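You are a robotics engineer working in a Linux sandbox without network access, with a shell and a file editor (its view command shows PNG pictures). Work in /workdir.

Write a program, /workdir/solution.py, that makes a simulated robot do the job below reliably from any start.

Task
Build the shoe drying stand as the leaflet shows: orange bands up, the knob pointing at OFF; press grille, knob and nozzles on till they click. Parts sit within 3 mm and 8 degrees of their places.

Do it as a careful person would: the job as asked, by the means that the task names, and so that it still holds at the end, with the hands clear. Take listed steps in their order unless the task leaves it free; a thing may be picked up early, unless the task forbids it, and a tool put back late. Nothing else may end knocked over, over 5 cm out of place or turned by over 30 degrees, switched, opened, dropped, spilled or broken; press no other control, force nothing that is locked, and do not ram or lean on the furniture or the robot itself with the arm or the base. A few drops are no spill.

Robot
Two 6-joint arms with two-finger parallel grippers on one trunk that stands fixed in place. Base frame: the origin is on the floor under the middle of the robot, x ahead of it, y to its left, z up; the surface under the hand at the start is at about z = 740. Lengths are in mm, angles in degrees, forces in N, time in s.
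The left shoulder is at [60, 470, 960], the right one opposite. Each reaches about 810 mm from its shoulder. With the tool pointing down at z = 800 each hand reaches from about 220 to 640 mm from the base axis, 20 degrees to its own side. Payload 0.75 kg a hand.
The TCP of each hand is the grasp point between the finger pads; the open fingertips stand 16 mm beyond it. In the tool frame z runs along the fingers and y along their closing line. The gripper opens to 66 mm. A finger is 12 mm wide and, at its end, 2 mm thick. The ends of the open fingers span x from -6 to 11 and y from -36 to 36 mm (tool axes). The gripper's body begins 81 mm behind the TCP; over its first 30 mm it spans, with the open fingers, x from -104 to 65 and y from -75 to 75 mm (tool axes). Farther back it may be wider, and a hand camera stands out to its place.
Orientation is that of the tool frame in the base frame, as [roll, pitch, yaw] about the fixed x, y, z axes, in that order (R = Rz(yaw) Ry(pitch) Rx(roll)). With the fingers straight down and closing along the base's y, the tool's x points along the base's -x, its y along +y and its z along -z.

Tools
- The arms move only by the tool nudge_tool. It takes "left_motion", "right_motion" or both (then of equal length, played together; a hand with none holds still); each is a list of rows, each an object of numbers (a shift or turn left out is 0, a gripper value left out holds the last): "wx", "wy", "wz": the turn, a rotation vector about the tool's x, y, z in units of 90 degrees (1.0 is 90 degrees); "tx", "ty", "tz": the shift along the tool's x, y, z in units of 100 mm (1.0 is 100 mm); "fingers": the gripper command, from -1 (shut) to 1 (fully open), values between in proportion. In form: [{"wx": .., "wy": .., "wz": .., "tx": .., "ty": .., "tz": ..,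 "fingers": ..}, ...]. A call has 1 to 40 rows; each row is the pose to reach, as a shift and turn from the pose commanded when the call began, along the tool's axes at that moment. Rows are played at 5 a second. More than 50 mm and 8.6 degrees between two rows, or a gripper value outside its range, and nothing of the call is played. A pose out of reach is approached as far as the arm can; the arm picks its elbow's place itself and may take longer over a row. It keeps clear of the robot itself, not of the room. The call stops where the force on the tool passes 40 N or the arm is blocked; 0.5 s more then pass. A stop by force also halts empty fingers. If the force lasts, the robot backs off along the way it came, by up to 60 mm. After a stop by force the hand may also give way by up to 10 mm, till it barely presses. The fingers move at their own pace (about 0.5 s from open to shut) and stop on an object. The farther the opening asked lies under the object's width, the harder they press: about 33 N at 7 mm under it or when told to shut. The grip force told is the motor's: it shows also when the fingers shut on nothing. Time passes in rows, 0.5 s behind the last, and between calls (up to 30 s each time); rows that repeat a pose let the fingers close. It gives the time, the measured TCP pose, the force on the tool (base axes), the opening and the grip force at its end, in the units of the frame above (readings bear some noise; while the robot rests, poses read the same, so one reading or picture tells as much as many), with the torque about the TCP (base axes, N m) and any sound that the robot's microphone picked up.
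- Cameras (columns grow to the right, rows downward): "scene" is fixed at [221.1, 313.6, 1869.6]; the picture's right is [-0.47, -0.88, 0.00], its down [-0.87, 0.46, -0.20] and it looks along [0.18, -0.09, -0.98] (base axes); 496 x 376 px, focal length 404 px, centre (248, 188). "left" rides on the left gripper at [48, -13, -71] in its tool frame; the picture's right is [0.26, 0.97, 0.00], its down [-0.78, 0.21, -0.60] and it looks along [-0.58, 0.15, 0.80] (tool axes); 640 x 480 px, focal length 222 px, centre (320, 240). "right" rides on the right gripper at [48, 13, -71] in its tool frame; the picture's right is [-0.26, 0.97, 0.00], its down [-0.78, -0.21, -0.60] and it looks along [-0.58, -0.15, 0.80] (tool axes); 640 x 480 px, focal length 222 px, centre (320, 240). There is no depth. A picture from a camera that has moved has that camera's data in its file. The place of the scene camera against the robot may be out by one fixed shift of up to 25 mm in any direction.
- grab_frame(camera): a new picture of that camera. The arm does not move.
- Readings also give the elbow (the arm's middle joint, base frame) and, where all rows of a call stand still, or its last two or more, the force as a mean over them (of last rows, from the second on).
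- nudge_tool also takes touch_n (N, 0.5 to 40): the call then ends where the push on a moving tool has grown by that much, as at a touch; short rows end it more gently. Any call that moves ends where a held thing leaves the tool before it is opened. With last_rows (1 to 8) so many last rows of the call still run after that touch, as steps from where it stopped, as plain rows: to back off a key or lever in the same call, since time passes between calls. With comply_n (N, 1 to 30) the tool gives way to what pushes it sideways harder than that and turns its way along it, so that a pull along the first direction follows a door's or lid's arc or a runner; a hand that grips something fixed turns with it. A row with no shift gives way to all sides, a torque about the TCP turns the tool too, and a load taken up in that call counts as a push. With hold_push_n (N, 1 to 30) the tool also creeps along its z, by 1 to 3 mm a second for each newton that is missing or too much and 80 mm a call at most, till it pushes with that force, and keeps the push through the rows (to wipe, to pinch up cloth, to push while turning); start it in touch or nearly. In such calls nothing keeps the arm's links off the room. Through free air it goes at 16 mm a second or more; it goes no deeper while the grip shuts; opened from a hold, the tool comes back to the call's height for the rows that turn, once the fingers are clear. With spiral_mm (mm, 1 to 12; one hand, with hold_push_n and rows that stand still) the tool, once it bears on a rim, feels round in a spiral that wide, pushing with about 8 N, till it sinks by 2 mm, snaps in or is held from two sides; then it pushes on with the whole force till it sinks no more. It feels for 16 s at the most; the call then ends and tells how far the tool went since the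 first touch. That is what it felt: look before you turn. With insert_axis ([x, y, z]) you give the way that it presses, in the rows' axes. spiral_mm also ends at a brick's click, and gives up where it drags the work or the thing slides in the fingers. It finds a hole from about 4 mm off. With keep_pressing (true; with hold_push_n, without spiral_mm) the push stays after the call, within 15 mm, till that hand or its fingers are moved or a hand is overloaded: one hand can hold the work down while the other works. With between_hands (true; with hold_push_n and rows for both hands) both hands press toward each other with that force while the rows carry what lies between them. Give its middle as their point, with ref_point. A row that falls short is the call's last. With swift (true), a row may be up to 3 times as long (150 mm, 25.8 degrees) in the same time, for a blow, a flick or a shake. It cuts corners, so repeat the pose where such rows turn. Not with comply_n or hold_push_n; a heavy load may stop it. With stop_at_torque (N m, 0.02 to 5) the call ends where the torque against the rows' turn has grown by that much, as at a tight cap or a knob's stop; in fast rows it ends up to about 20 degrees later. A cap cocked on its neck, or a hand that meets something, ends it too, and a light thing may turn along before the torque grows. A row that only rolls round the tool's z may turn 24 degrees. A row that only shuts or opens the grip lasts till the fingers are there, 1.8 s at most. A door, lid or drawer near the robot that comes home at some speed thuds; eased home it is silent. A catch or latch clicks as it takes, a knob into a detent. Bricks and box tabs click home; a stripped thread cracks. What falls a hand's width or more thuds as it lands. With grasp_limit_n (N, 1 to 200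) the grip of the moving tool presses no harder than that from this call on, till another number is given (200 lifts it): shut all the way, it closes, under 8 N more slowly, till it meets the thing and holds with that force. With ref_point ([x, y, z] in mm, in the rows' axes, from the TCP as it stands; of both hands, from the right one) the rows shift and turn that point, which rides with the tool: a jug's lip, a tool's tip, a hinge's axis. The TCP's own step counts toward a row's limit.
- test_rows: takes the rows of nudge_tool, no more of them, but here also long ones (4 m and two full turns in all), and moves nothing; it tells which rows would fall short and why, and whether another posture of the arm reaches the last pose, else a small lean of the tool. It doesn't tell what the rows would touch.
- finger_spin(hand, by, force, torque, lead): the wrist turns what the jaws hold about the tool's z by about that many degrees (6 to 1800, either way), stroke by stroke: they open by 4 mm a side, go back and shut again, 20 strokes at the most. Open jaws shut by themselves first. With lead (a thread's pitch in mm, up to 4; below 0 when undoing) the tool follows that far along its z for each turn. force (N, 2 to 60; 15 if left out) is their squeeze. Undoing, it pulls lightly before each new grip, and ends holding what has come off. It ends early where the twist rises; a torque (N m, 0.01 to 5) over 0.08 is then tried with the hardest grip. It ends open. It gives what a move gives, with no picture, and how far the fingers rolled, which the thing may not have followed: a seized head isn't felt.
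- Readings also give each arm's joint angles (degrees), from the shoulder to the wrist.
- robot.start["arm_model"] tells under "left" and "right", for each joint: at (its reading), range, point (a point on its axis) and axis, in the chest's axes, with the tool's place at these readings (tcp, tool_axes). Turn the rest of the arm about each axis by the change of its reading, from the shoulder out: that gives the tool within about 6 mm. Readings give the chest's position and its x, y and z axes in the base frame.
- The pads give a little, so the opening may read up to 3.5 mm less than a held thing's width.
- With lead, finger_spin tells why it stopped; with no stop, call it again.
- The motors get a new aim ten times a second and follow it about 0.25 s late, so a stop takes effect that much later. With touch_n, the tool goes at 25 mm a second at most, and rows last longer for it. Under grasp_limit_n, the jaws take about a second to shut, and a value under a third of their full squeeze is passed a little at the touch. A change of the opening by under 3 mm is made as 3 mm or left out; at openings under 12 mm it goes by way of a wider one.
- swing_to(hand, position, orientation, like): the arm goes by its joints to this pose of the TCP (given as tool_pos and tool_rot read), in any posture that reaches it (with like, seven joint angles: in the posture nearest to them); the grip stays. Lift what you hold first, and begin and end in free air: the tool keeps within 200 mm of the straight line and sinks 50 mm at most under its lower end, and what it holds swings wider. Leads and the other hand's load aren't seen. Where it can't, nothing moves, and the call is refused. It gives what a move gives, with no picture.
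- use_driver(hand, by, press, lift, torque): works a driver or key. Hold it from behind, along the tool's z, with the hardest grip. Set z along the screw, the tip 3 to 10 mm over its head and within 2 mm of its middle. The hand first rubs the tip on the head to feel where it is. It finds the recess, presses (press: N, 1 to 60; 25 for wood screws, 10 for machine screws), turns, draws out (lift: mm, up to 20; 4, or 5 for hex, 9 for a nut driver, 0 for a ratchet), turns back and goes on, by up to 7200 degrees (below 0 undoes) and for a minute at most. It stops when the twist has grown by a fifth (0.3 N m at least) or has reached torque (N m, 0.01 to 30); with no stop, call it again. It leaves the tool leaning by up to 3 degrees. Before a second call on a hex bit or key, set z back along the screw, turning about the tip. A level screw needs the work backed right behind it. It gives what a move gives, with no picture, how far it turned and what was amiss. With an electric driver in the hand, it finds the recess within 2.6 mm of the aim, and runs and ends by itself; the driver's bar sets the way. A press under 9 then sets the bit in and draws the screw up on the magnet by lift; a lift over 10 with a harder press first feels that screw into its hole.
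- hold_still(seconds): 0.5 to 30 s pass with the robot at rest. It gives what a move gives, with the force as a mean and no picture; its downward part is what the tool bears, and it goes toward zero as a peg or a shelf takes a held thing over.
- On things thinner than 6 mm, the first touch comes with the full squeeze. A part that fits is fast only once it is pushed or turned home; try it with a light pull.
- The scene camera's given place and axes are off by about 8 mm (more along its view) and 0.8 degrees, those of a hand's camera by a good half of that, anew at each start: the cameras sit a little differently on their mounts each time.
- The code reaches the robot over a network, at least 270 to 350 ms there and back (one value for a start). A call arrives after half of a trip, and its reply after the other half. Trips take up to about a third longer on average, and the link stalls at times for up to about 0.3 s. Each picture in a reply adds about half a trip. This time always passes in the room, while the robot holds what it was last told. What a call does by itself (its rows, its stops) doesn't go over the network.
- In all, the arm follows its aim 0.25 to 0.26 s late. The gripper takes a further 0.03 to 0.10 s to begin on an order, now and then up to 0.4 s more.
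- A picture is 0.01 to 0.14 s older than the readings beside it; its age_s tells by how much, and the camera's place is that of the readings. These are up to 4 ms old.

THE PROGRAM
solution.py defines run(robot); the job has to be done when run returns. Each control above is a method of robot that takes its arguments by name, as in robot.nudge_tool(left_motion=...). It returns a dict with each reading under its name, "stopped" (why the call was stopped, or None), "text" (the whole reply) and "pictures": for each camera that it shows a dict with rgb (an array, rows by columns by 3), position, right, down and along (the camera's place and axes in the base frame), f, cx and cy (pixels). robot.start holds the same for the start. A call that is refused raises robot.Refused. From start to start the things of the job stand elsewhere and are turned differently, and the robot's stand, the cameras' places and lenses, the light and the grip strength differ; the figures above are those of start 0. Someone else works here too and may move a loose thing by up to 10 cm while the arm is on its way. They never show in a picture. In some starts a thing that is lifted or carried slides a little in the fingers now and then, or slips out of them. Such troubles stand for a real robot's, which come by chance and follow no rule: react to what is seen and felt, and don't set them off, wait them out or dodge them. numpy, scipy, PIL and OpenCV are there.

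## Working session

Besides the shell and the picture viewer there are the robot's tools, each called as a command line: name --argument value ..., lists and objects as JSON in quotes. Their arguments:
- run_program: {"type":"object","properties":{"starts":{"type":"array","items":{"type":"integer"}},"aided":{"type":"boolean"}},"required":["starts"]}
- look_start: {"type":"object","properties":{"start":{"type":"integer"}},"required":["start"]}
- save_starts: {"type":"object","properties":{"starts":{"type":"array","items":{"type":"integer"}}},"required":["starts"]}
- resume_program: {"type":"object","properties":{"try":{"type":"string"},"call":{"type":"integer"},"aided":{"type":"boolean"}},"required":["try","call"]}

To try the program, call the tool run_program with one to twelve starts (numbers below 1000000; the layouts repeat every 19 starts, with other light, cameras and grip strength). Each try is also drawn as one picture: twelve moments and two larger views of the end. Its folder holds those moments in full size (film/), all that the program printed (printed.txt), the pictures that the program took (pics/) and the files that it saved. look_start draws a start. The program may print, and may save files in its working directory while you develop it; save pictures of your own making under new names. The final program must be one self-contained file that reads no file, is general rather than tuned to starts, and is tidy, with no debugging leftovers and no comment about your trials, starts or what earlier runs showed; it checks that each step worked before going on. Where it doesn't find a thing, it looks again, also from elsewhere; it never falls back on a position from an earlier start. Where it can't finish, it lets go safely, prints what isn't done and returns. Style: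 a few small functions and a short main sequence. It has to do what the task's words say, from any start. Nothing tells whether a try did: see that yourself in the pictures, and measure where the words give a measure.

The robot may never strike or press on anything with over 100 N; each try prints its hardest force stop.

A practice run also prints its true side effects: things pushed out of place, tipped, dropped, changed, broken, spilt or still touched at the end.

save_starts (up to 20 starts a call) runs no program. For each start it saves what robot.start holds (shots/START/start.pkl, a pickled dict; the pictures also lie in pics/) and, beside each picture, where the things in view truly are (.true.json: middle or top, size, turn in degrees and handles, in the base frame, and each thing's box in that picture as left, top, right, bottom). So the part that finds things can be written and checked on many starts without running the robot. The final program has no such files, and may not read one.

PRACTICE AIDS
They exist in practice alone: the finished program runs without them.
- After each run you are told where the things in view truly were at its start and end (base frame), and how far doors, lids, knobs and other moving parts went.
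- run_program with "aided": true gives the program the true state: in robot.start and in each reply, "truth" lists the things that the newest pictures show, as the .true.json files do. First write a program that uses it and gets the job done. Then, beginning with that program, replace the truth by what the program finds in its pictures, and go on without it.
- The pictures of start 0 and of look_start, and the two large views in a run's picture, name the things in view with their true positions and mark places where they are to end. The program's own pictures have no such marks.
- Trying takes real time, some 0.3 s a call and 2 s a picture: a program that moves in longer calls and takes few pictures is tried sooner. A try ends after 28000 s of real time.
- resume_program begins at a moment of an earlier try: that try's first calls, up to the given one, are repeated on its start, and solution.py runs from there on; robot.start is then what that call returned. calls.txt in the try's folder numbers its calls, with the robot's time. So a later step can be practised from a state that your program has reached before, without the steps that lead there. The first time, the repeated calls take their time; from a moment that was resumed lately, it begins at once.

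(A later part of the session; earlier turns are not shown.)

View /tmp/a.png

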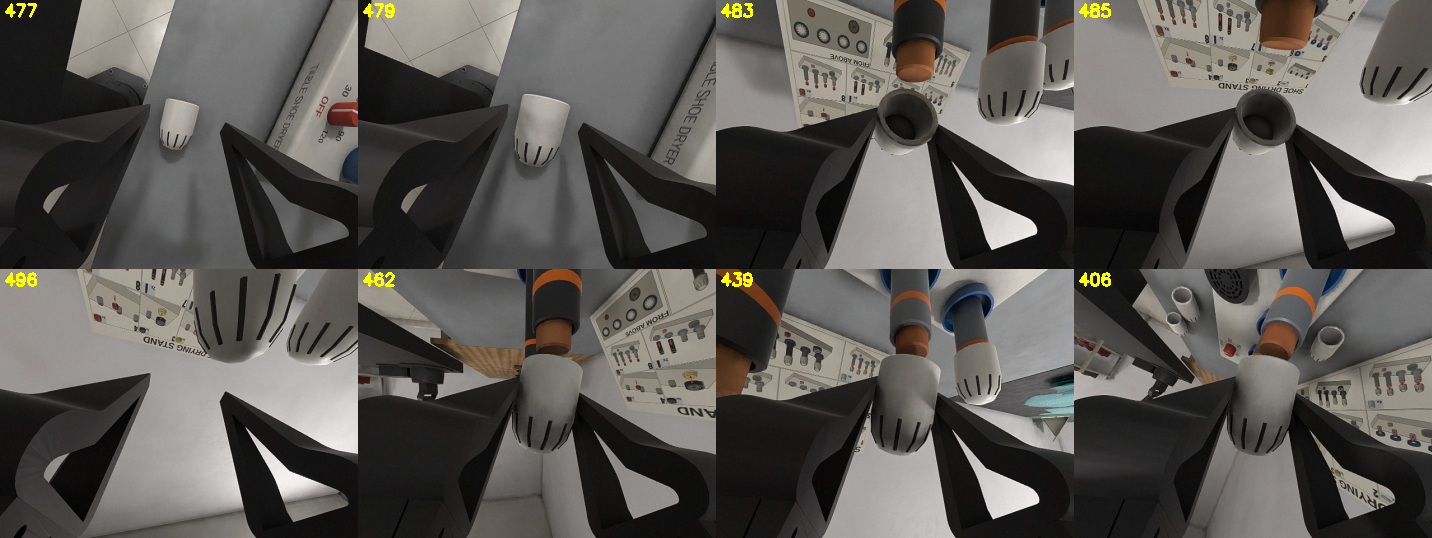

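```bash
cd /workdir && cat src/c_views.py src/d_find.py
```

```text
# ---------------------------------------------------------------- pictures

FINGER = ((-5, 10, 0, 2, 16), (-11, 16, 1.5, 8, 0), (-17, 23, 3.5, 15, -20), (-25, 31, 6.5, 23, -50), (-22, 22, 8, 30, -72))


def fingers(gap):
    """The corners of the two fingers in the tool frame."""
    finger = block(*FINGER) + (0, gap / 2, 0)
    return finger, finger * (1, -1, 1)


class View:
    """A hand's picture, with the true pose of its camera as the arm's model gives it."""

    def __init__(self, picture, model, gap):
        self.model, self.gap, self.reading = model, gap, camera_reading(picture)
        self.rgb = cv2.GaussianBlur(np.array(picture["rgb"], np.float32), (0, 0), 0.6)
        self.focal, self.centre = picture["f"], np.array([picture["cx"], picture["cy"]]) - 0.5
        self.refresh()
        model.views.add(self)

    def refresh(self):
        self.camera = self.model.camera(self.reading)
        self.eye = self.camera[:3, 3]
        clear = np.ones(self.rgb.shape[:2], np.uint8)
        for finger in fingers(self.gap):
            pixels, depth = self.project(carry(self.camera @ inverse(self.model.lens), finger))
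            cv2.fillConvexPoly(clear, cv2.convexHull(pixels[depth > 3].astype(np.int32)), 0)
        self.clear = cv2.erode(clear, np.ones((9, 9)))

    def project(self, points):
        """The pixels and depths of points."""
        local = (points - self.eye) @ self.camera[:3, :3]
        return local[..., :2] / np.maximum(local[..., 2:], 1) * self.focal + self.centre, local[..., 2]

    def ground(self, pixel, height):
        """The point at this height over the table that a pixel shows."""
        ray = self.camera[:3, :3] @ np.append((pixel - self.centre) / self.focal, 1)
        return self.eye + ray * (TABLE + height - self.eye[2]) / min(ray[2], -1e-6)

    def shows(self, points):
        pixels, depth = self.project(points)
        return (sample(self.clear, pixels, cv2.INTER_NEAREST) > 0) & (depth > 20)

    @cached_property
    def colours(self):
        """For each colour, the mask of its pixels; white and dark are judged against the table's grey."""
        pixels = self.project(grid((300, 700), (-200, 600), 20, 0))[0]
        hue, saturation, value = cv2.split(cv2.cvtColor(self.rgb, cv2.COLOR_RGB2HSV))
        plain = sample(self.clear * (saturation < 0.3), pixels, cv2.INTER_NEAREST) > 0
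        grey = np.percentile(sample(value, pixels)[plain], 45) if plain.sum() > 20 else 130
        vivid, lightness = (saturation > 0.48) & (value > 30), np.log((value + 1) / grey)
        masks = {"blue": vivid & (abs(hue - 215) < 22), "orange": vivid & (abs(hue - 22) < 10),
                 "yellow": vivid & (abs(hue - 50) < 12), "red": vivid & (abs(hue - 183) > 171),
                 "white": np.clip(0.3 + lightness, 0, 1) * (saturation < 0.3), "dark": np.clip(-0.8 * lightness, 0, 1) * ~vivid}
        return {colour: np.uint8(255 * mask * self.clear) for colour, mask in masks.items()}


def sample(image, pixels, method=cv2.INTER_LINEAR):
    values = cv2.remap(image, np.atleast_3d(pixels[None] if pixels.ndim < 3 else pixels).astype(np.float32), None, method)
    return values[0] if pixels.ndim < 3 else values


def grid(xs, ys, step, height):
    x, y = np.meshgrid(np.arange(*xs, step), np.arange(*ys, step), indexing="ij")
    return np.dstack([x, y, np.full(x.shape, TABLE + height)])


class Sighting(NamedTuple):
    """Points of a thing, in its own frame, that a view shows at pixels; only the part along the normals counts."""
    view: View
    thing: Thing
    points: np.ndarray
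    normals: np.ndarray
    pixels: np.ndarray

    def misses(self):
        return ((self.view.project(carry(self.thing.pose, self.points))[0] - self.pixels) * self.normals).sum(1)


def outline(view, where, patch):
    """Points along the outline of a convex patch, with its outward normals in the picture."""
    pixels, depth = view.project(carry(where, patch))
    patch, pixels = patch[depth > 15], pixels[depth > 15]
    if len(patch) < 4:
        return np.zeros((0, 3)), np.zeros((0, 2))
    first = cv2.convexHull(pixels.astype(np.float32), returnPoints=False)[:, 0]
    second = np.roll(first, -1)
    sides = pixels[second] - pixels[first]
    lengths = np.linalg.norm(sides, axis=1) + 1e-6
    ends = np.cumsum(np.clip(lengths, 1, 100))
    count = np.arange(1.5, ends[-1], 3)
    side = np.searchsorted(ends, count)
    share = ((ends[side] - count) / np.clip(lengths[side], 1, 100))[:, None]
    return patch[first[side]] * share + patch[second[side]] * (1 - share), (sides[:, ::-1] * (1, -1) / lengths[:, None])[side]


def edges(view, thing, others):
    """The thing's edges that the view should show: points, normals and colour mixes; None if there are none."""
    pixel, depth = view.project(thing.middle)
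    if depth < -thing.kind.size or (abs(pixel - view.centre) - view.centre).max() * depth > 2 * view.focal * thing.kind.size:
        return None
    outlines = [outline(view, thing.pose, patch) for patch, _ in thing.patches]
    points, normals = map(np.concatenate, zip(*outlines))
    if len(points) < 5:
        return None
    mixes = np.repeat([CONTRAST[colour] for _, colour in thing.patches], [len(o[0]) for o in outlines], axis=0)
    world = carry(thing.pose, points)
    seen = view.shows(world)
    for other in {thing, *others}:
        seen[seen] = ~other.hides(world[seen], view.eye)
    return (points[seen], normals[seen], mixes[seen]) if seen.sum() >= 5 else None


def sight(view, thing, reach, others):
    """Looks for the thing's edges within reach pixels of where they should be."""
    if not (expected := edges(view, thing, others)):
        return None
    points, normals, mixes = expected
    pixels, steps = view.project(carry(thing.pose, points))[0], np.arange(-reach - 1.5, reach + 1.6, 0.5)
    lines = pixels[:, None] + normals[:, None] * steps[:, None]
    levels = np.einsum("ijk,ik->ij", sample(view.rgb, lines), mixes)
    drops = (levels[:, :-4] - levels[:, 4:]) * sample(view.clear, lines, cv2.INTER_NEAREST).min(1, keepdims=True)
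    drops, steps = abs(drops) if thing.any_shade else drops, steps[3:-3]
    best = np.argmax(drops[:, 1:-1] * np.exp(-0.5 * (steps / reach) ** 2), axis=1)
    before, drop, after = (drops[np.arange(len(best)), best + i] for i in range(3))
    offsets = steps[best] + 0.25 * (before - after) / np.minimum(before - 2 * drop + after, -1e-6)
    found = (drop > 8) & (drop >= before) & (drop >= after)
    return Sighting(view, thing, points[found], normals[found], (pixels + normals * offsets[:, None])[found])


def support(views, thing, others=(), shifts=np.zeros(3), span=1.2):
    """How well the views bear out the thing's edges, up to 1; with several shifts, for each of them."""
    shifts, total, count = np.reshape(shifts, (-1, 1, 3)), 0, 20
    for view in views:
        if expected := edges(view, thing, others):
            points, normals, mixes = (part[::1 if len(shifts) == 1 else 1 + len(part) // 30] for part in expected)
            pixels = view.project(carry(thing.pose, points) + shifts)[0]
            across, along = (((sample(view.rgb, pixels - span * way) - sample(view.rgb, pixels + span * way)) * mixes).sum(2)
                             for way in (normals, normals[:, ::-1] * (1, -1)))
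            drops = abs(across) - abs(along) if thing.any_shade else across
            total = total + (np.clip(drops / 20, -1, 1) * sample(view.clear, pixels, cv2.INTER_NEAREST)).sum(1)
            count += len(points)
    return (total / count + np.zeros(len(shifts))).squeeze()[()]


def adjust(sightings, free, tolerance):
    """One step that brings the free things and models into line with the sightings."""
    ends = np.cumsum([len(item.error) for item in free])
    columns = {item: np.arange(end - len(item.error), end) for item, end in zip(free, ends)}
    prior = np.concatenate([item.spread for item in free]) ** -2.0
    system, pull = np.diag(prior), prior * np.concatenate([item.error for item in free])
    arm_motions = {view: view.model.motions(view.reading) for view in {s.view for s in sightings} if view.model in columns}
    for seen in sightings:
        view, misses, world = seen.view, seen.misses(), carry(seen.thing.pose, seen.points)
        pixels, depth = view.project(world)
        outward = -((pixels - view.centre) * seen.normals).sum(1)
        slopes = np.c_[seen.normals * view.focal, outward] @ view.camera[:3, :3].T / np.maximum(depth, 15)[:, None]
        movers = [(columns[seen.thing], seen.thing.motions())] if seen.thing in columns else []
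        movers += [(columns[view.model], -arm_motions[view])] if view in arm_motions else []
        index, motions = map(np.concatenate, zip(*movers))
        rows = np.c_[np.cross(world, slopes), slopes] @ motions.T
        weights = 1 / (tolerance ** 2 + misses ** 2) / math.sqrt(1 + len(misses) / 4)
        system[np.ix_(index, index)] += rows.T @ (rows * weights[:, None])
        pull[index] += rows.T @ (weights * misses)
    step = -np.linalg.solve(system, pull)
    for item in free:
        item.correct(step[columns[item]])


def fit(views, things, reaches, others=(), models=()):
    """Fits the things, and the models if any, to the edges in the views."""
    for reach in reaches:
        sightings = [s for view in views for thing in things if (s := sight(view, thing, reach, others))]
        for _ in range(2):
            adjust(sightings, [*things, *models], reach / 4)


def fit_pointer(views, knob):
    """Turns the knob to where its pointer runs, which is also seen in front of a finger."""
    pointer, views = Thing(KNOB, knob.pose), [copy(view) for view in views]
    pointer.patches = [POINTER]
    pointer.put(knob.pose, (0, 0, 20, 1, 1, 0), knob.pose)
    for view in views:
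        view.clear = np.ones_like(view.clear)
    fit(views, [pointer], (3, 2, 2))
    knob.pose = knob.pose @ spin(pointer.error[2])


def fit_closely(views, part, reaches, others):
    """Fits a part to close views, the knob and a nozzle by their markings as well, and gives its support."""
    def with_slots(slots):
        part.patches = part.kind.patches + slots
        return support(views, part, others)

    fit(views, [part], reaches, others)
    if part.kind is KNOB:
        fit_pointer(views, part)
    if part.kind is NOZZLE:
        for reaches in ((5, 3), (3, 2)):
            with_slots(max(SLOTS, key=with_slots))
            fit(views, [part], reaches, others)
    score, part.patches = support(views, part, others), part.kind.patches
    return score

# ---------------------------------------------------------------- finding things

AREA = (200, 900), (-480, 920)
CELL = 4
FOUND = 0.38  # the least support of a part that counts as found
HOLLOW = {GRILLE: ((20, 0), (24.2, 0)), KNOB: ((1.2, 0), (7.5, 0))}  # rings in the foot's hole and beside it
COLOURED = {CUP: 4, CEDAR: 4, FILTER: 1, KNOB: 1}


def blobs(view, kind):
    """The middles of the spots that have the colour and the size of this part."""
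    for contour in cv2.findContours(view.colours[kind.colour], cv2.RETR_EXTERNAL, cv2.CHAIN_APPROX_SIMPLE)[0]:
        moments = cv2.moments(cv2.convexHull(contour))
        if moments["m00"] > 20:
            pixel = np.array([moments["m10"], moments["m01"]]) / moments["m00"]
            place = view.ground(pixel, kind.height / 2)
            whole = view.project(kind.corners - kind.middle + place)[0]
            share = moments["m00"] / (cv2.contourArea(cv2.convexHull(whole.astype(np.float32))) + 1)
            if 0.55 < share < 1.9 and angle(view.eye - place, UP) < 62:
                yield pixel


def align(views):
    """Calibrates the arms roughly, so that the coloured parts fall on the same places from all views."""
    spots = {kind: [(view, pixel) for view in views for pixel in blobs(view, kind)] for kind in COLOURED}
    for radius in (70, 55, 45, 35, 25, 18, 12):
        sightings = []
        for kind, left in spots.items():
            while len(left) > 1:
                places = np.array([view.ground(pixel, kind.height / 2) for view, pixel in left])
                apart = np.linalg.norm(places[:, None] - places, axis=2)
                densest = np.exp(-2 * (apart / radius) ** 2).sum(1).argmax()
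                mark, group = Thing(kind, pose(places[densest] - kind.middle)), apart[densest] < radius
                nearest = {left[i][0]: left[i][1] for i in np.argsort(-apart[densest]) if group[i]}
                sightings += [Sighting(view, mark, np.tile(kind.middle, (2, 1)), np.eye(2), pixel)
                              for view, pixel in nearest.items() if len(nearest) > 1]
                left = [spot for spot, taken in zip(left, group) if not taken]
        for _ in range(2):
            adjust(sightings, list(dict.fromkeys([s.thing for s in sightings] + [view.model for view in views])), radius / 8)


def votes(views, colour, height):
    """Maps of the table: how much the views show the colour at this height, and how much they see there."""
    points = grid(*AREA, CELL, height)
    shown, seen = np.zeros((2, *points.shape[:2]), np.float32)
    for view in views:
        pixels, depth = view.project(points)
        steep = (view.eye[2] - TABLE - height) / np.linalg.norm(points - view.eye, axis=2)
        weight = sample(view.clear, pixels) * (depth > 20) * np.clip(steep - 0.25, 0, 0.5)
        shown += weight * sample(view.colours[colour], pixels) / 255
        seen += weight
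    return shown, seen


def summits(scores, width):
    """The indices of the local maxima, the highest first."""
    return sorted(map(tuple, np.argwhere(scores == ndimage.maximum_filter(scores, width))), key=lambda index: -scores[index])


def peaks(maps, inside, around, count):
    """The places where the colour stands out most in a window against its surroundings, with the contrast."""
    means = []
    for window in (inside, around):
        shown, seen = (cv2.filter2D(image, -1, np.float32(window / window.sum())) for image in maps)
        means.append((shown + 0.01 * (means or [0])[0]) / (seen + 0.01))
    contrast = (means[0] - means[1]) * maps[1] / (maps[1] + 0.3)
    return [(contrast[cell], np.append(np.multiply(cell, CELL) + np.array(AREA)[:, 0], TABLE))
            for cell in summits(contrast, 7)[:count] if contrast[cell] > 0.02]


def window(reach):
    """The offsets of the cells round a place."""
    side = np.arange(-(reach // CELL), reach // CELL + 1) * CELL
    return np.dstack(np.meshgrid(side, side, [0], indexing="ij"))


def nearest(views, point, count):
    return sorted((view for view in views if view.shows(point[None])[0]), key=lambda view: math.dist(view.eye, point))[:count]


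def find_stand(views):
    """The base, fitted to the views either way round."""
    maps, guesses = votes(views, "white", DECK - 10), []
    for yaw in range(0, 180, 4):
        outside = (abs(carry(spin(-yaw), window(210)))[..., :2] - (170, 75)).max(2)
        guesses += [(contrast, yaw, place) for contrast, place in peaks(maps, outside < 0, abs(outside - 12) < 12, 1)]
    _, yaw, place = max(guesses, key=lambda guess: guess[0])
    stands = [Thing(STAND, pose(place, (0, 0, yaw + half))) for half in (0, 180)]
    for stand in stands:
        fit(views, [stand], (10, 7, 5, 3))
    return stands


def find_leaflet(views, stand):
    """Finds the lower edge of the leaflet, which faces the robot from behind the base."""
    (shown, seen), guesses = votes(views, "white", 2), []
    for yaw in range(-110, -69, 2):
        x, y, _ = carry(spin(-yaw), window(240)).transpose(2, 0, 1)
        inside = (abs(x) < 210) & (abs(y - 8) < 8)
        found = peaks((shown, seen), inside, (abs(x) < 235) & (abs(y) < 16) & ~inside, 6)
        guesses += [(contrast, yaw, place) for contrast, place in found if place[0] > stand.middle[0] + 60]
    _, yaw, place = max(guesses, key=lambda guess: guess[0])
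    return Thing(LEAFLET, pose(place, (0, 0, yaw)))


def find_edge(views, limit):
    """How far ahead of the robot the table begins: the farthest line before the limit at which all views change colour."""
    points, total, count = grid((170, limit), (-200, 600), CELL, 0), 0, 50
    for view in views:
        colours, seen = sample(view.rgb, view.project(points)[0]), view.shows(points)
        seen = seen[2:] & seen[:-2]
        total = total + (np.minimum(abs(colours[2:] - colours[:-2]).sum(2), 40) * seen).sum(1)
        count = count + seen.sum(1)
    return points[1:-1, 0, 0][total / count > 0.8 * (total / count).max()].max()


def resting(kind, way):
    """The pose of a part that rests on the origin in this way."""
    height = kind.radius if way == "lying" else kind.height / 2
    return pose((0, 0, height), (0, {"upright": 0, "lying": 90, "upside down": 180}[way], 0)) @ pose(-kind.middle)


def settle(views, kind, guesses, known, reach=20):
    """The thing, shifted by up to reach from one of the guessed poses, that the views bear out best."""
    shifts = window(reach)
    scores = np.array([support(views, Thing(kind, guess), known, shifts, 2).reshape(shifts.shape[:2]) for guess in guesses])
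    things = [Thing(kind, shifted(guesses[i], shifts[x, y])) for i, x, y in summits(scores, 3)[:4]]
    for thing in things:
        fit(views, [thing], (4, 3, 2), known)
    return max(((support(views, thing, known), thing) for thing in things), key=lambda pair: pair[0])


def candidates(views, kind, way, known, floor=0, count=30):
    """Parts of this kind that the views may show on the table, or on a higher floor, each with its support."""
    rest, apart = shifted(resting(kind, way), UP * floor), np.linalg.norm(window(kind.radius + 20), axis=2)
    yaws = range(0, 360, 24) if way == "lying" or kind is KNOB else [0]
    for points, colour in kind.marks:
        low, high = carry(rest, points).min(0), carry(rest, points).max(0)
        middle = (low + high) / 2
        maps = np.mean([votes(views, colour, low[2] + share * (high - low)[2]) for share in (0.25, 0.5, 0.85)], axis=0)
        for _, place in peaks(maps, apart <= kind.radius, abs(apart - kind.radius - 12) < 8, count):
            mark = place + UP * middle[2]
            borne = floor == 0 or any(thing.distance(place + UP * (floor - 10)) < 0 for thing in known)
            if borne and all(thing.distance(mark) > 5 for thing in known) and (near := nearest(views, mark, 6)):
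                yield settle(near, kind, [pose(place, (0, 0, yaw)) @ shifted(rest, middle * (-1, -1, 0)) for yaw in yaws], known)


def choose_best(found, count, known, doubt=lambda part: 0):
    """Up to count of the candidates that are well borne out and have room beside the known things."""
    chosen = []
    for score, part in sorted(found, key=lambda pair: doubt(pair[1]) - pair[0]):
        body = carry(part.pose, np.linspace(part.kind.corners, part.kind.middle, 4))
        if score > FOUND and len(chosen) < count and all(thing.distance(body).min() > -5 for thing in known + chosen):
            chosen.append(part)
    return chosen


def shades(views, thing, points, others):
    """How light the thing is at these points in each view, as a logarithm; nan where the view does not show them."""
    world, levels = carry(thing.pose, points), []
    for view in views:
        seen = view.shows(world) & ~np.any([other.hides(world, view.eye) for other in (thing, *others)], axis=0)
        levels.append(np.percentile(sample(view.rgb, view.project(world[seen])[0]).sum(1), 30) if seen.sum() > 3 else np.nan)
    return np.log(np.add(levels, 5))


def tell_ends(views, part, others):
    """Turns a part end for end, in the mind, if the hole in its foot shows at its other end. An unseen end counts as half dark."""
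    def darkness(where):
        hole, beside = (shades(views, Thing(part.kind, where), lathe([ring]), others) for ring in HOLLOW[part.kind])
        return max((beside - hole)[np.isfinite(beside - hole)], default=0.55)

    other_way = part.pose @ pose(2 * part.kind.middle, (180, 0, 0))
    note("ends", part.kind.name, part.pose[2, 2], darkness(part.pose), darkness(other_way))
    if darkness(other_way) > darkness(part.pose) + 0.15:
        part.put(other_way)


def calibrate(views):
    """Calibrates the arms on the base and on the coloured parts, and gives the base."""
    align(views)
    marks = [max(find_stand(views), key=lambda stand: support(views, stand, span=2))]
    for kind, count in COLOURED.items():
        marks += choose_best(candidates(views, kind, "upright", marks, count=count + 3), count, marks)
    fit(views, marks, (8, 6, 4, 3, 2, 2), marks, list(dict.fromkeys(view.model for view in views)))
    return marks[0]
```

```bash
cd /workdir && cat src/f_hand.py src/e_reach.py; cat lib.py | head -150
```

```text
# ---------------------------------------------------------------- moving an arm

OPEN = 66
STIFFNESS = np.array([1.2, 5.9, 5.0, 1.0, 1.3, 0.3])  # N m for a degree
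REST = {"left": shifted(pointing(35, 0), (320, 660, 1060)), "right": shifted(pointing(0, 0), (330, -470, 1060))}


def numbers(values):
    return [float(value) for value in values]


def row_for(step, **more):
    """The row of nudge_tool for a step in the tool frame."""
    return dict(zip(("wx", "wy", "wz", "tx", "ty", "tz"), numbers([*turn_of(step) / 90, *step[:3, 3] / 100])), **more)


def gripper_value(gap):
    return float(np.clip(gap / 33 - 1, -1, 1))


class Arm:
    """One arm. Its soft joints are commanded ahead of their goals by their sag and their friction."""

    def __init__(self, robot, side):
        self.robot, self.side, self.model = robot, side, ArmModel(robot.start, side)
        self.reply, self.command, self.slack = robot.start, None, np.zeros(6)
        self.held, self.grip, self.snaps, self.stopped, self.failures = None, None, 0, False, []

    @property
    def joints(self):
        return solve_joints(self.model.shoulder, tool_reading(self.reply, self.side))

    @property
    def tool(self):
        return self.model.frames(self.joints)[-1]

    @property
    def gap(self):
        return self.reply[self.side + "_finger_gap"]

    def pinches(self, kind):
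        return abs(self.gap + 2.2 - 2 * kind.radius) < 3.5

    def call(self, control, **arguments):
        try:
            reply = control(**arguments)
        except self.robot.Refused as refusal:
            raise Trouble(f"the robot refused: {refusal}")
        heard = str(reply.get("heard"))
        self.snaps += heard.count("snap") - heard.count("pop")  # a catch snaps shut and pops open
        return reply

    def look(self):
        return View(self.call(self.robot.grab_frame, camera=self.side)["pictures"][self.side], self.model, self.gap)

    def nudge(self, rows):
        self.reply = self.call(self.robot.nudge_tool, **{self.side + "_motion": rows})
        if why := self.reply["stopped"] or "out of reach" in self.reply["text"] and "out of reach":
            self.command, self.stopped = tool_reading(self.reply, self.side), True
            raise Trouble(f"the {self.side} arm was stopped: {why}")

    def swing(self, tool):
        """Goes by the joints to a pose as the readings give it, so that the command is known; for free air only."""
        turn = Rotation.from_matrix(tool[:3, :3]).as_euler("xyz", degrees=True)
        self.reply = self.call(self.robot.swing_to, hand=self.side, position=numbers(tool[:3, 3]), orientation=numbers(turn))
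        self.command, self.slack, self.stopped = tool, np.zeros(6), False

    def servo(self, joints):
        """The sag and the friction of each joint in this posture, in degrees."""
        _, _, elbow, _, wrist, _, tool = (frame[:3, 3] - self.model.shoulder[:3, 3] for frame in chain(self.model.shoulder, joints))
        outward = spin(joints[0])[:3, 0]
        load = (0.96 * elbow + 0.9 * wrist + 0.5 * tool) @ outward * 0.0098
        return np.array([0, 0.18 - 0.15 * load, -0.44, 0, -0.04, 0]), np.array([0.15, 0.58 + 0.03 * load, 0.42, 0.26, 0.22, 0.24])

    def play(self, aims, **more):
        """Commands these joint angles, one row each."""
        ends = [self.command, *(chain(self.model.shoulder, joints)[-1] for joints in np.clip(aims, *self.model.ranges))]
        tools = [tool for leg in zip(ends, ends[1:]) for tool in between(*leg, 48, 8.3)[1:]]
        for first in range(0, len(tools), 40):
            self.nudge([row_for(inverse(self.command) @ tool, **more) for tool in tools[first:first + 40]])
            self.command = tools[first:first + 40][-1]

    def follow(self, path, speed=1.0, **more):
        """Moves along a path of joint angles, easing in and out."""
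        tools = np.array([chain(self.model.shoulder, joints)[-1] for joints in path])
        lengths = [max(math.dist(a[:3, 3], b[:3, 3]) / 32, np.linalg.norm(turn_of(inverse(a) @ b)) / 6.5) / speed + 1e-6
                   for a, b in zip(tools, tools[1:])]
        ends = np.r_[0, np.cumsum(np.maximum(lengths, abs(np.diff(path, axis=0)).max(1) / 9))]
        steps = [0.5]
        while sum(steps) < ends[-1]:
            count = len(steps) + 1
            steps = [min(1, 0.3 * (i + 1), 0.2 * (count - i)) for i in range(count)]
        goals = np.array([np.interp(np.r_[0, np.cumsum(steps)] * ends[-1] / sum(steps), ends, column) for column in path.T]).T
        aims = []
        for before, goal in zip(goals, goals[1:]):
            sag, friction = self.servo(goal)
            self.slack = np.clip(self.slack + np.clip((goal - before) / 0.08, -1.2, 1.2), -1, 1)
            aims.append(goal + sag + self.slack * friction)
        self.play(aims, **more)

    def glide(self, *tools, speed=0.5, **more):
        """Moves straight from pose to pose."""
        path = np.concatenate([straight(self.model, *leg) for leg in zip((self.tool, *tools), tools)])
        if np.isnan(path).any():
            raise Trouble("out of reach")
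        self.follow(path, speed, **more)

    def home_in(self, tool, tolerance, tries):
        """Corrects what the joints fell short or ran over."""
        goal = self.model.joints_for(tool)
        for _ in range(tries):
            if math.dist(tool[:3, 3], self.tool[:3, 3]) < tolerance:
                break
            short = goal - self.joints
            short *= abs(short) > (0.04, 0.06, 0.08, 0.25, 0.2, 0.5)
            slack = np.where(short, np.sign(short), self.slack)
            aim = solve_joints(self.model.shoulder, self.command) + short + 0.85 * (slack - self.slack) * self.servo(goal)[1]
            self.slack = slack
            self.play([aim, aim])

    def press(self, force):
        """Pushes straight down with this force and lets up again."""
        joints, (sag, friction) = self.joints, self.servo(self.joints)
        *frames, tool = self.model.frames(joints)
        levers = np.array([np.cross(tool[:3, 3] - frame[:3, 3], frame[:3, :3] @ axis)[2] / 1000
                           for frame, axis in zip(frames, JOINT_AXES)])
        push = force * levers / STIFFNESS + friction * np.clip(levers / 0.1, -1, 1)
        self.play([joints + sag + share * push for share in (0.3, 0.5, 0.7, 0.85, 1, 1, 1, 1)])
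        self.play([self.joints + sag + share * push for share in (0.6, 0.3, 0)])
        self.slack = np.zeros(6)

    def set_fingers(self, gap):
        self.nudge([{"fingers": gripper_value(gap)}])

# ---------------------------------------------------------------- reach and clearance

HAND_BOXES = (((-22, 22), (-75, 75), (-95, -72)), ((43, 57), (-23, 23), (-88, -71)), ((50, 65), (-23, 23), (-95, -82)),
              ((-38, 15), (-20, 20), (-135, -95)), ((-112, -62), (-22, 22), (-135, -95)))
BODY = Thing(ROBOT, pose(UP * TABLE))


@lru_cache
def hand_points(gap):
    """Points all over the hand in the tool frame, and the radius of a ball round each."""
    sections = np.array([[np.interp(z, [row[4] for row in FINGER[::-1]], column[::-1]) for column in zip(*FINGER)]
                         for z in (16, 10, 3, -6, -16, -27, -38, -50, -62)])
    points = [(x, side * (gap / 2 + y), z) for x0, x1, y0, y1, z in sections
              for x in (x0, (x0 + x1) / 2, x1) for y in (y0, y1) for side in (-1, 1)]
    for box in HAND_BOXES:
        points += product(*(np.linspace(low, high, 2 + (high - low) // 24) for low, high in box))
    return np.array(points + [(0, 0, -150), (0, 0, -180), (0, 0, -215)]), np.r_[np.zeros(len(points)), 38, 38, 42]


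def clearance(points, radii, things):
    """For each set of balls, its distance from the things and the robot's body, up to 40 mm. The table may be nearer."""
    room = np.minimum(3 * (points[..., 2] - TABLE - radii) + 5, 40)
    radii = np.broadcast_to(radii, room.shape)
    for thing in (BODY, *things):
        near = points[..., 0] < 260 if thing is BODY else ((points - thing.middle) ** 2).sum(-1) < (thing.kind.size + radii + 30) ** 2
        if near.any():
            room[near] = np.minimum(room[near], thing.distance(points[near]) - radii[near])
    return room.min(-1)


def hand_clearance(tools, gap, things, load=None):
    """The clearance of the hand at each pose; load holds the points of a carried part in the tool frame."""
    points, radii = hand_points(round(gap))
    if load is not None:
        points, radii = np.r_[points, load], np.r_[radii, np.zeros(len(load))]
    return clearance(points @ tools[:, :3, :3].transpose(0, 2, 1) + tools[:, None, :3, 3], radii, things)


def strain(joints):
    """A cost of postures that grows toward the joints' limits and singular points, and is infinite there."""
    heading, lift, elbow, roll, bend, twist = np.moveaxis(joints, -1, 0)
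    margins = np.array([(elbow - 24) / 35, (160 - elbow) / 25, (lift + 60) / 25, (69.8 - lift) / 14, (110 - abs(heading)) / 20,
                        (130 - abs(roll)) / 60, (bend - 7) / 30, (122 - bend) / 15, (168 - abs(twist)) / 40])
    return np.where((margins > 0).all(0), 3 * (np.maximum(1 - margins, 0) ** 2).sum(0), np.inf)


def raised(model, tool, height):
    """The tool lifted to the height, and drawn toward the shoulder as far as the reach asks for."""
    inward = (model.shoulder[:3, 3] - tool[:3, 3]) * (1, 1, 0)
    tools = np.array([shifted(tool, UP * max(0, height - tool[2, 3]) + inward * share) for share in np.arange(0, 0.5, 0.02)])
    return tools[np.isfinite(strain(model.joints_for(tools))).argmax()]


def drawn_back(tools, distance):
    """The tool, or each of them, drawn upward off a part, square to the fingers' closing line."""
    ways, drawn = UP - tools[..., :3, 1] * tools[..., 2, 1, None], tools.copy()
    drawn[..., :3, 3] += ways * distance / np.linalg.norm(ways, axis=-1, keepdims=True)
    return drawn


def between(start, end, shift=10, turn=10):
    """Poses along the straight way from start to end, no farther apart than the shift and the turn."""
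    step = np.r_[turn_of(end @ inverse(start)), end[:3, 3] - start[:3, 3]]
    count = 2 + int(max(np.linalg.norm(step[:3]) / turn, np.linalg.norm(step[3:]) / shift))
    return np.array([nudged(start, step * share) for share in np.linspace(0, 1, count)])


def straight(model, start, end):
    return model.joints_for(between(start, end))


def route(model, start, end, gap, things, load=None):
    """Joint angles along the lowest clear way: straight up, across and straight down."""
    best = -np.inf, None
    for height in range(int(max(start[2, 3], end[2, 3])), 1200, 25):
        rise, fall = straight(model, start, raised(model, start, height)), straight(model, raised(model, end, height), end)
        if np.isnan(np.r_[rise, fall]).any():
            continue
        path = np.r_[rise, np.linspace(rise[-1], fall[0], 3 + int(abs(fall[0] - rise[-1]).max() / 2))[1:-1], fall]
        frames = np.array([model.frames(joints) for joints in path])
        tools, forearms = frames[:, -1], np.linspace(frames[:, 2, :3, 3], frames[:, 4, :3, 3], 7, axis=1)
        room = np.minimum(hand_clearance(tools, gap, things, load), clearance(forearms, 40, things))
        needed = np.minimum.reduce([np.full(len(path), 22), *(
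            room[i] - 3 + 0.3 * np.linalg.norm((tools - tools[i])[:, :2].reshape(-1, 8) * (60, 60, 60, 1, 60, 60, 60, 1), axis=1)
            for i in (0, -1))])
        best = max(best, ((room - needed).min(), path), key=lambda pair: pair[0])
        if best[0] >= 0:
            break
    if best[0] < -12:
        raise Trouble("no clear way")
    return best[1]
import os; os.environ['OMP_NUM_THREADS']='1'; os.environ['OPENBLAS_NUM_THREADS']='1'
import glob,pickle,json,time,sys
open('/workdir/build.py','w').write(''.join(open(f).read() for f in sorted(glob.glob('/workdir/%s/*.py'%os.environ.get('SRC','src')))))
from build import *
from tools import sheet
cv2.setNumThreads(1)
np.set_printoptions(linewidth=220,suppress=True,precision=2)
KINDS={'drip cup':CUP,'short air tube':SHORT_TUBE,'long air tube':LONG_TUBE,'cedar insert':CEDAR,'air filter':FILTER,'air nozzle':NOZZLE,'drying stand base':STAND}
def survey_views(k):
    d=pickle.load(open(glob.glob('/workdir/runs/00[78]_start%d/log.pkl'%k)[0],'rb'))
    rigs={'left':ArmModel(d['start'],'left'),'right':ArmModel(d['start'],'right')}
    return rigs,[View(l['pic'],rigs[l['hand']],66) for l in d['log'][1:]]
def truth(k):
    out={}
    for f in glob.glob('/workdir/shots/%d/pics/000_*.true.json'%k):
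        for t in json.load(open(f))['things']:
            kind=KINDS[t['name']]; c=np.array(t['centre'],float)
            if kind is NOZZLE: P=pose((c[0],c[1],TABLE+20.5),(0,0,t['yaw']))@pose(turn=(0,90,0))@pose(-kind.middle)
            else: P=pose((c[0],c[1],TABLE),(0,0,t['yaw']))
            out[tuple(c)]=Thing(kind,P)
    return list(out.values())
def draw(view,things,s=1.0,edges=False,crop=None):
    im=cv2.resize(np.clip(view.rgb,0,255).astype(np.uint8),None,fx=s,fy=s,interpolation=cv2.INTER_CUBIC)
    pt=lambda U:(((U+.5)*s-.5)*16).astype(np.int32)
    cs=cv2.findContours(view.clear,cv2.RETR_LIST,cv2.CHAIN_APPROX_SIMPLE)[0]
    cv2.polylines(im,[pt(c) for c in cs],True,(255,0,255),1,cv2.LINE_AA,4)
    for t in things:
        if edges:
            S=sight(view,t,2,things)
            if S:
                for u in pt(S.pixels): cv2.circle(im,tuple(map(int,u)),14,(255,0,0),-1,cv2.LINE_AA,4)
        for P,c in t.kind.patches:
            U,z=view.project(carry(t.pose,P))
            if (z>15).sum()>3: cv2.polylines(im,[cv2.convexHull(pt(U[z>15]))],True,(0,255,0),1,cv2.LINE_AA,4)
    if crop: im=im[int(crop[1]*s):int(crop[3]*s),int(crop[0]*s):int(crop[2]*s)]
    return im
ALLK={k.name:k for k in (CUP,CEDAR,FILTER,KNOB,GRILLE,SHORT_TUBE,LONG_TUBE,NOZZLE,STAND,LEAFLET)}
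class FakeRobot:
    def __init__(self,k): self.start=pickle.load(open(f'/workdir/shots/{k}/start.pkl','rb'))
def world(k):
    w=pickle.load(open(f'/workdir/worlds/{k}.pkl','rb')); r=FakeRobot(k); arms=[Arm(r,h) for h in('left','right')]
    for a in arms: a.model.correct(w['cal'][a.side])
    return arms,[Thing(ALLK[n],P) for n,P in w['things']]
def load_rec(path):
    f=open(glob.glob('/workdir/runs/%s*/rec.pkl'%path)[0],'rb'); start=pickle.load(f); calls=[]
    while True:
        try: calls.append(pickle.load(f))
        except Exception: break
    return start,calls
def rec_views(path,k,cal=None):
    """views by call number (1-based) with the world's calibration"""
    start,calls=load_rec(path); arms,T=world(k); models={a.side:a.model for a in arms}; gap={'left':66,'right':66}; V={}
    for i,(n,kw,r) in enumerate(calls,1):
        for h in gap:
            if h+'_finger_gap' in r: gap[h]=r[h+'_finger_gap']
        if n=='grab_frame' and kw['camera']!='scene': h=kw['camera']; V[i]=View(r['pictures'][h],models[h],gap[h])
    return V,T,calls,arms
def zoom(view,point,mm,things=(),px=420,marks=()):
    u,z=view.project(point); r=mm*view.focal/z; s=px/(2*r)
    M=np.array([[s,0,px/2-s*u[0]],[0,s,px/2-s*u[1]]]); im=cv2.warpAffine(np.clip(view.rgb,0,255).astype(np.uint8),M,(px,px),flags=cv2.INTER_CUBIC)
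    pt=lambda U:((U@M[:,:2].T+M[:,2])*16).astype(np.int32)
    for t in things:
        for P,c in t.kind.patches:
            U,z=view.project(carry(t.pose,P))
            if (z>15).sum()>3: cv2.polylines(im,[cv2.convexHull(pt(U[z>15]))],True,(0,255,0),1,cv2.LINE_AA,4)
    for P in marks: cv2.polylines(im,[pt(view.project(P)[0])],True,(0,255,255),1,cv2.LINE_AA,4)
    return im
class Replay:
    """plays back a recorded run to the same program"""
    def __init__(self,path):
        self.start,self.calls=load_rec(path); self.n=0; self.Refused=RuntimeError; self.t=0
    def __getattr__(self,name):
        def call(**kw):
            if name!='grab_frame' and self.calls[self.n][0]=='grab_frame': return self.calls[self.n-1][2]
            while name=='grab_frame' and self.calls[self.n][0]!=name: self.n+=1
            n,k,r=self.calls[self.n]; self.n+=1; self.t=r.get('t',self.t); return r
        return call
import build as _b
_b.note=note=lambda *a: None
def states(run):
    d=pickle.load(open('/tmp/st_%s.pkl'%run,'rb')); start,calls=load_rec(run); M={s:ArmModel(start,s) for s in d['cal']}
    for s in M: M[s].correct(d['cal'][s])
    def view(n,gap=66):
        nm,kw,r=calls[n-1]; return View(r['pictures'][kw['camera']],M[kw['camera']],gap)
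    d['survey']=[view(i+1) for i,c in enumerate(calls[:39]) if c[0]=='grab_frame']; d['view']=view; d['calls']=calls
    return d
def surveyed(run):
    """calibration + things after the first survey of a run (cached); views by call number"""
    start,calls=load_rec(run); f='/workdir/worlds/cal_%s.pkl'%run
    M={s:ArmModel(start,s) for s in ('left','right')}; gap={'left':66,'right':66}; G={}
    for i,(n,kw,r) in enumerate(calls,1):
        for h in gap:
            if h+'_finger_gap' in r: gap[h]=r[h+'_finger_gap']
        if n=='grab_frame': G[i]=gap[kw['camera']]
    def view(n):
        nm,kw,r=calls[n-1]; return View(r['pictures'][kw['camera']],M[kw['camera']],G[n])
    first=sorted(G)[:18 if run<"021" else 22]
    if not os.path.exists(f):
        t=Table([view(n) for n in first]); pickle.dump(dict(cal={s:M[s].error for s in M},things=[(x.kind.name,x.pose) for x in t.things()]),open(f,'wb'))
        M={s:ArmModel(start,s) for s in ('left','right')}
    d=pickle.load(open(f,'rb'))
    for s in M: M[s].correct(d['cal'][s])
    class R: pass
    r=R(); r.view=view; r.models=M; r.things=[Thing(ALLK[n],P) for n,P in d['things']]; r.shots=sorted(G); r.first=first; r.calls=calls; r.start=start
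    return r
def hand_cases(runs,kinds=None):
    for run in runs:
        r=surveyed(run)
        for c in pickle.load(open('/workdir/worlds/hand_%s.pkl'%run,'rb')):
            if kinds and ALLK[c['kind']] not in kinds: continue
            c=dict(c,run=run,view=r.view(c['n']),K=ALLK[c['kind']],T=[Thing(ALLK[n],P) for n,P in c['things']],model=r.models[c['side']]); yield c
def zoom2(view,part,others,mm,px=300,reach=3):
    p=part.middle; im=zoom(view,p,mm,[part],px=px)
    u,z=view.project(p); r=mm*view.focal/z; s=px/(2*r); pt=lambda U:(((U-u)*s+px/2)*16).astype(np.int32)
    cs=cv2.findContours(view.clear,cv2.RETR_LIST,cv2.CHAIN_APPROX_NONE)[0]
    cv2.polylines(im,[pt(c[:,0].astype(float)) for c in cs],True,(255,0,255),1,cv2.LINE_AA,4)
    S=sight(view,part,reach,others)
    if S:
        for q in pt(S.pixels): cv2.circle(im,tuple(map(int,q)),22,(255,255,0),-1,cv2.LINE_AA,4)
    return im
R20=['020_start%d'%k for k in (19,22,26,29,35)]
def cases(runs,what,kinds=None):
    for d in sorted(sum((glob.glob('/workdir/runs/%s*/cases.pkl'%r) for r in runs),[])):
        run=d.split('/')[-2]; f=open(d,'rb'); C=[]
        while True:
            try: C.append(pickle.load(f))
            except Exception: break
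        if not os.path.exists('/workdir/worlds/cal_%s.pkl'%run): pickle.dump(C[0],open('/workdir/worlds/cal_%s.pkl'%run,'wb'))
        r=surveyed(run)
        for c in C:
            K=ALLK[c['kind']] if 'kind' in c else SEATS[c['seat']].kind if 'seat' in c else None
            if c['what']==what and (not kinds or K in kinds):
                yield dict(c,run=run,r=r,view=r.view(max(s for s in r.shots if s<=c['n'])),K=K,T=[Thing(ALLK[n],P) for n,P in c['things']])
```

```bash
cd /workdir && cat > t70.py <<'E'
import glob,re,numpy as np,collections
d=collections.defaultdict(list)
for f in sorted(glob.glob('runs/02[1-7]_start*/log.txt')):
    kind=None
    for l in open(f,errors='ignore'):
        if '=====' in l:
            kind=l.split('===== ')[1].split(' left')[0].split(' right')[0]
        if ' in hand ' in l:
            m=re.findall(r'-?\d+\.\d*|-?\d+',l.split(' in hand ')[1])
            v=list(map(float,m))
            d[kind].append((v[6],f.split('/')[1],l.split()[0],v[1],v[3:6]))
for k,v in d.items():
    s=np.array([x[0] for x in v]); print(k,len(s),np.percentile(s,[0,2,5,10,25,50]).round(2))
    for x in sorted(v)[:7]: print('    ',x)
    print('   big', [(x[1],x[2],x[3],x[0]) for x in v if abs(x[3])>15][:10])
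E
python t70.py | cut -c1-330
```

```text
filter 41 [0.63 0.69 0.71 0.73 0.74 0.74]
     (0.63, '024_start14', '126', 0.44, [-0.2, -0.71, 0.09])
     (0.7, '022_start33', '57', -1.93, [0.32, 0.42, -0.61])
     (0.71, '023_start10', '56', -0.8, [0.32, 0.29, 1.51])
     (0.73, '021_start31', '149', -0.71, [0.29, 0.18, 0.16])
     (0.73, '022_start23', '58', 0.85, [1.47, -0.01, -2.18])
     (0.73, '026_start43', '56', -1.42, [0.57, 0.34, 0.23])
     (0.73, '026_start48', '56', -0.34, [-0.98, -0.32, 0.57])
   big []
grille 51 [0.54 0.55 0.57 0.61 0.68 0.77]
     (0.54, '027_start46', '88', -1.08, [0.35, -0.37, -1.43])
     (0.55, '025_start4', '188', -5.61, [-0.49, -0.7, -3.66])
     (0.56, '024_start3', '119', 0.19, [0.81, 0.47, 0.44])
     (0.58, '027_start40', '130', -2.47, [1.75, -0.21, -0.39])
     (0.6, '023_start0', '152', -0.52, [0.32, -0.16, -0.19])
     (0.61, '027_start41', '81', -1.56, [0.27, 0.7, -0.61])
     (0.63, '023_start9', '125', -0.9, [-0.68, 0.16, 0.78])
   big []
knob 181 [0.2  0.34 0.36 0.37 0.42 0.57]
     (0.2, '023_start9', '843', 0.76, [0.88, 0.48, -1.0])
     (0.29, '023_start9', '1182', -24.26, [7.84, -0.64, 4.22])
     (0.32, '023_start9', '626', -0.04, [0.44, 0.38, -0.55])
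     (0.33, '023_start9', '620', 2.26, [0.86, 0.43, -2.15])
     (0.34, '023_start9', '632', -0.16, [0.62, 0.86, -0.05])
     (0.35, '023_start9', '879', -1.83, [0.06, 0.06, -0.12])
     (0.35, '023_start9', '949', 2.17, [-0.83, -0.72, 1.04])
   big [('023_start9', '841', -25.7, 0.36), ('023_start9', '947', 23.24, 0.42), ('023_start9', '1182', -24.26, 0.29)]
drip cup 170 [0.55 0.57 0.61 0.64 0.75 0.84]
     (0.55, '027_start51', '235', 1.05, [1.44, -0.33, -2.42])
     (0.56, '022_start32', '219', 0.92, [0.53, -0.51, -2.0])
     (0.56, '025_start18', '878', -2.23, [0.75, 0.2, -1.82])
     (0.56, '025_start3', '383', 3.89, [0.53, 0.66, -2.09])
     (0.58, '027_start46', '208', 0.76, [1.25, -0.31, -2.39])
     (0.6, '021_start31', '261', 0.05, [0.85, -0.03, 0.02])
     (0.6, '022_start32', '153', 0.27, [0.07, 0.55, 1.37])
   big []
short tube 62 [0.51 0.61 0.71 0.72 0.74 0.78]
     (0.51, '027_start49', '279', 0.62, [-2.45, -0.28, 2.91])
     (0.58, '022_start30', '287', 0.52, [0.09, -0.21, 0.15])
     (0.7, '026_start43', '185', 0.05, [0.64, -0.21, 0.78])
     (0.71, '022_start32', '254', 0.52, [-0.83, -0.05, 1.0])
     (0.71, '027_start49', '261', 0.86, [0.18, 0.59, 0.03])
     (0.71, '027_start51', '276', 0.23, [-0.9, -0.54, 0.11])
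     (0.72, '026_start43', '203', 0.46, [-0.07, -0.39, 0.42])
   big []
long tube 70 [0.22 0.28 0.3  0.37 0.7  0.78]
     (0.22, '022_start32', '284', -2.14, [-2.88, 0.02, -6.5])
     (0.27, '022_start32', '320', 3.06, [-2.39, 0.41, 3.22])
     (0.3, '022_start32', '308', 3.41, [-1.9, -0.04, 3.32])
     (0.3, '022_start32', '326', 2.06, [0.85, -0.5, -0.33])
     (0.31, '022_start32', '314', -2.98, [3.03, -0.03, -3.55])
     (0.32, '022_start32', '296', 3.29, [0.27, 0.09, 1.25])
     (0.35, '022_start32', '290', 4.25, [0.66, -0.12, 1.24])
   big []
cedar insert 123 [0.44 0.51 0.52 0.53 0.58 0.62]
     (0.44, '022_start32', '498', 0.49, [-0.26, -0.03, 0.76])
     (0.48, '026_start39', '368', 0.3, [0.92, -0.37, 1.5])
     (0.51, '026_start37', '283', 0.4, [1.17, 0.01, -0.69])
     (0.51, '027_start41', '317', -1.07, [-0.67, 0.29, -1.19])
     (0.51, '027_start41', '348', -0.38, [-0.31, 0.24, -0.81])
     (0.52, '021_start20', '324', -0.78, [1.27, -0.33, -1.35])
     (0.52, '022_start33', '339', 0.52, [-0.32, 0.47, 0.56])
   big []
nozzle 164 [0.07 0.37 0.47 0.58 0.65 0.7 ]
     (0.07, '027_start47', '483', 25.82, [10.7, -2.68, 8.61])
     (0.16, '022_start36', '403', 24.92, [3.96, -1.25, 7.3])
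     (0.17, '027_start47', '485', -4.22, [0.01, -0.56, -0.12])
     (0.36, '022_start36', '405', 2.06, [-7.53, 1.33, 5.22])
     (0.4, '022_start36', '411', 0.46, [-3.22, -0.04, -1.56])
     (0.4, '026_start43', '377', 1.59, [1.65, -0.29, -0.31])
     (0.41, '026_start48', '503', -0.29, [0.43, -0.06, 0.27])
   big [('022_start36', '403', 24.92, 0.16), ('027_start47', '483', 25.82, 0.07)]
```

```bash
cd /workdir && cat dev/full.py | head -80; cat dev/head.py | head -60; cat mk.sh; cat t60.py | head -30
```

```text
def run(robot):
    REC[0] = Recorder(robot); main(REC[0])

import pickle, glob, time
np.set_printoptions(linewidth=200, suppress=True, precision=2)
ALLK={k.name:k for k in (CUP,CEDAR,FILTER,KNOB,GRILLE,SHORT_TUBE,LONG_TUBE,NOZZLE,STAND,LEAFLET)}
class Recorder:
    def __init__(self, robot):
        self.robot, self.start, self.Refused, self.n = robot, robot.start, robot.Refused, 0; self.t = 0
        self.f = open('rec.pkl', 'wb'); pickle.dump(robot.start, self.f)
    def __getattr__(self, name):
        def call(**kw):
            r = getattr(self.robot, name)(**kw); self.n += 1; self.t = r.get('t') or self.t
            x = ' | '.join(l for l in r['text'].split('\n') if not l.startswith(('left_', 'right_', 'chest', 't:')) and "joints allow" not in l and not l.startswith("stops so far"))
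            if x and name != 'grab_frame': note('   >>', x[:300])
            pickle.dump((name, kw, r), self.f); self.f.flush()
            return r
        return call
REC = [None]; LOG = [None]
def note(*a):
    r = REC[0]
    if LOG[0] is None: LOG[0] = open('log.txt', 'w')
    print(*((r.n, 't%.0f' % r.t) if r else ()), *(('%.2f' % x) if isinstance(x, float) else x for x in a), flush=True, file=LOG[0])
main = run
CASES = [None]
def dump(what, **d):
    if CASES[0] is None: CASES[0] = open('cases.pkl', 'wb')
    pickle.dump(dict(d, what=what, n=REC[0].n), CASES[0]); CASES[0].flush()
def _things(ts): return [(t.kind.name, t.pose) for t in ts]
_mg, _fs, _sv = Builder.measure_grip, Table.find_on_seat, Builder.survey
def measure_grip(self, arm):
    g0 = arm.grip; v = _mg(self, arm)
    dump('hand', side=arm.side, gap=arm.gap, tool=arm.tool, g0=g0, g1=arm.grip, kind=arm.held.kind.name, things=_things(self.obstacles(arm))); return v
def find_on_seat(self, views, seat):
    dump('seat', views=len(views), seat=SEATS.index(seat), things=_things(self.things())); return _fs(self, views, seat)
def survey(self):
    _sv(self); dump('survey', cal={a.side: a.model.error for a in self.arms}, things=_things(self.table.things()))
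Builder.measure_grip, Table.find_on_seat, Builder.survey = measure_grip, find_on_seat, survey
cd /workdir; cat src/*.py dev/head.py "$1" > solution.py; python -m py_compile solution.py
from lib import *
def first_cal(run):
    f='/workdir/worlds/cal_%s.pkl'%run
    if not os.path.exists(f): pickle.dump(pickle.load(open('/workdir/runs/%s/cases.pkl'%run,'rb')),open(f,'wb'))
    return surveyed(run)
if __name__=='__main__':
    ims=[]
    for run,lo in (('023_start3',76),('023_start3',0),('023_start10',76),('023_start9',0)):
        r=first_cal(run); V=[r.view(n) for n in r.shots if n>lo][:22]
        known=[t for t in r.things if t.kind is not GRILLE]
        if lo and run=='023_start10': V=[r.view(n) for n in r.shots if n>185][:22]
        f=[(s,p,w) for w in ('upright','upside down') for s,p in candidates(V,GRILLE,w,known,0,6)]
        f.sort(key=lambda x:-x[0]); print(run,lo,[(round(s,2),w,p.middle.round()) for s,p,w in f[:3]])
        p=f[0][1]
        for v in nearest(V,p.middle,6): ims.append(np.clip(zoom(v,p.middle,42,px=250)*2.0,0,255).astype(np.uint8))
    sheet(ims,6,'/tmp/a.png')
```

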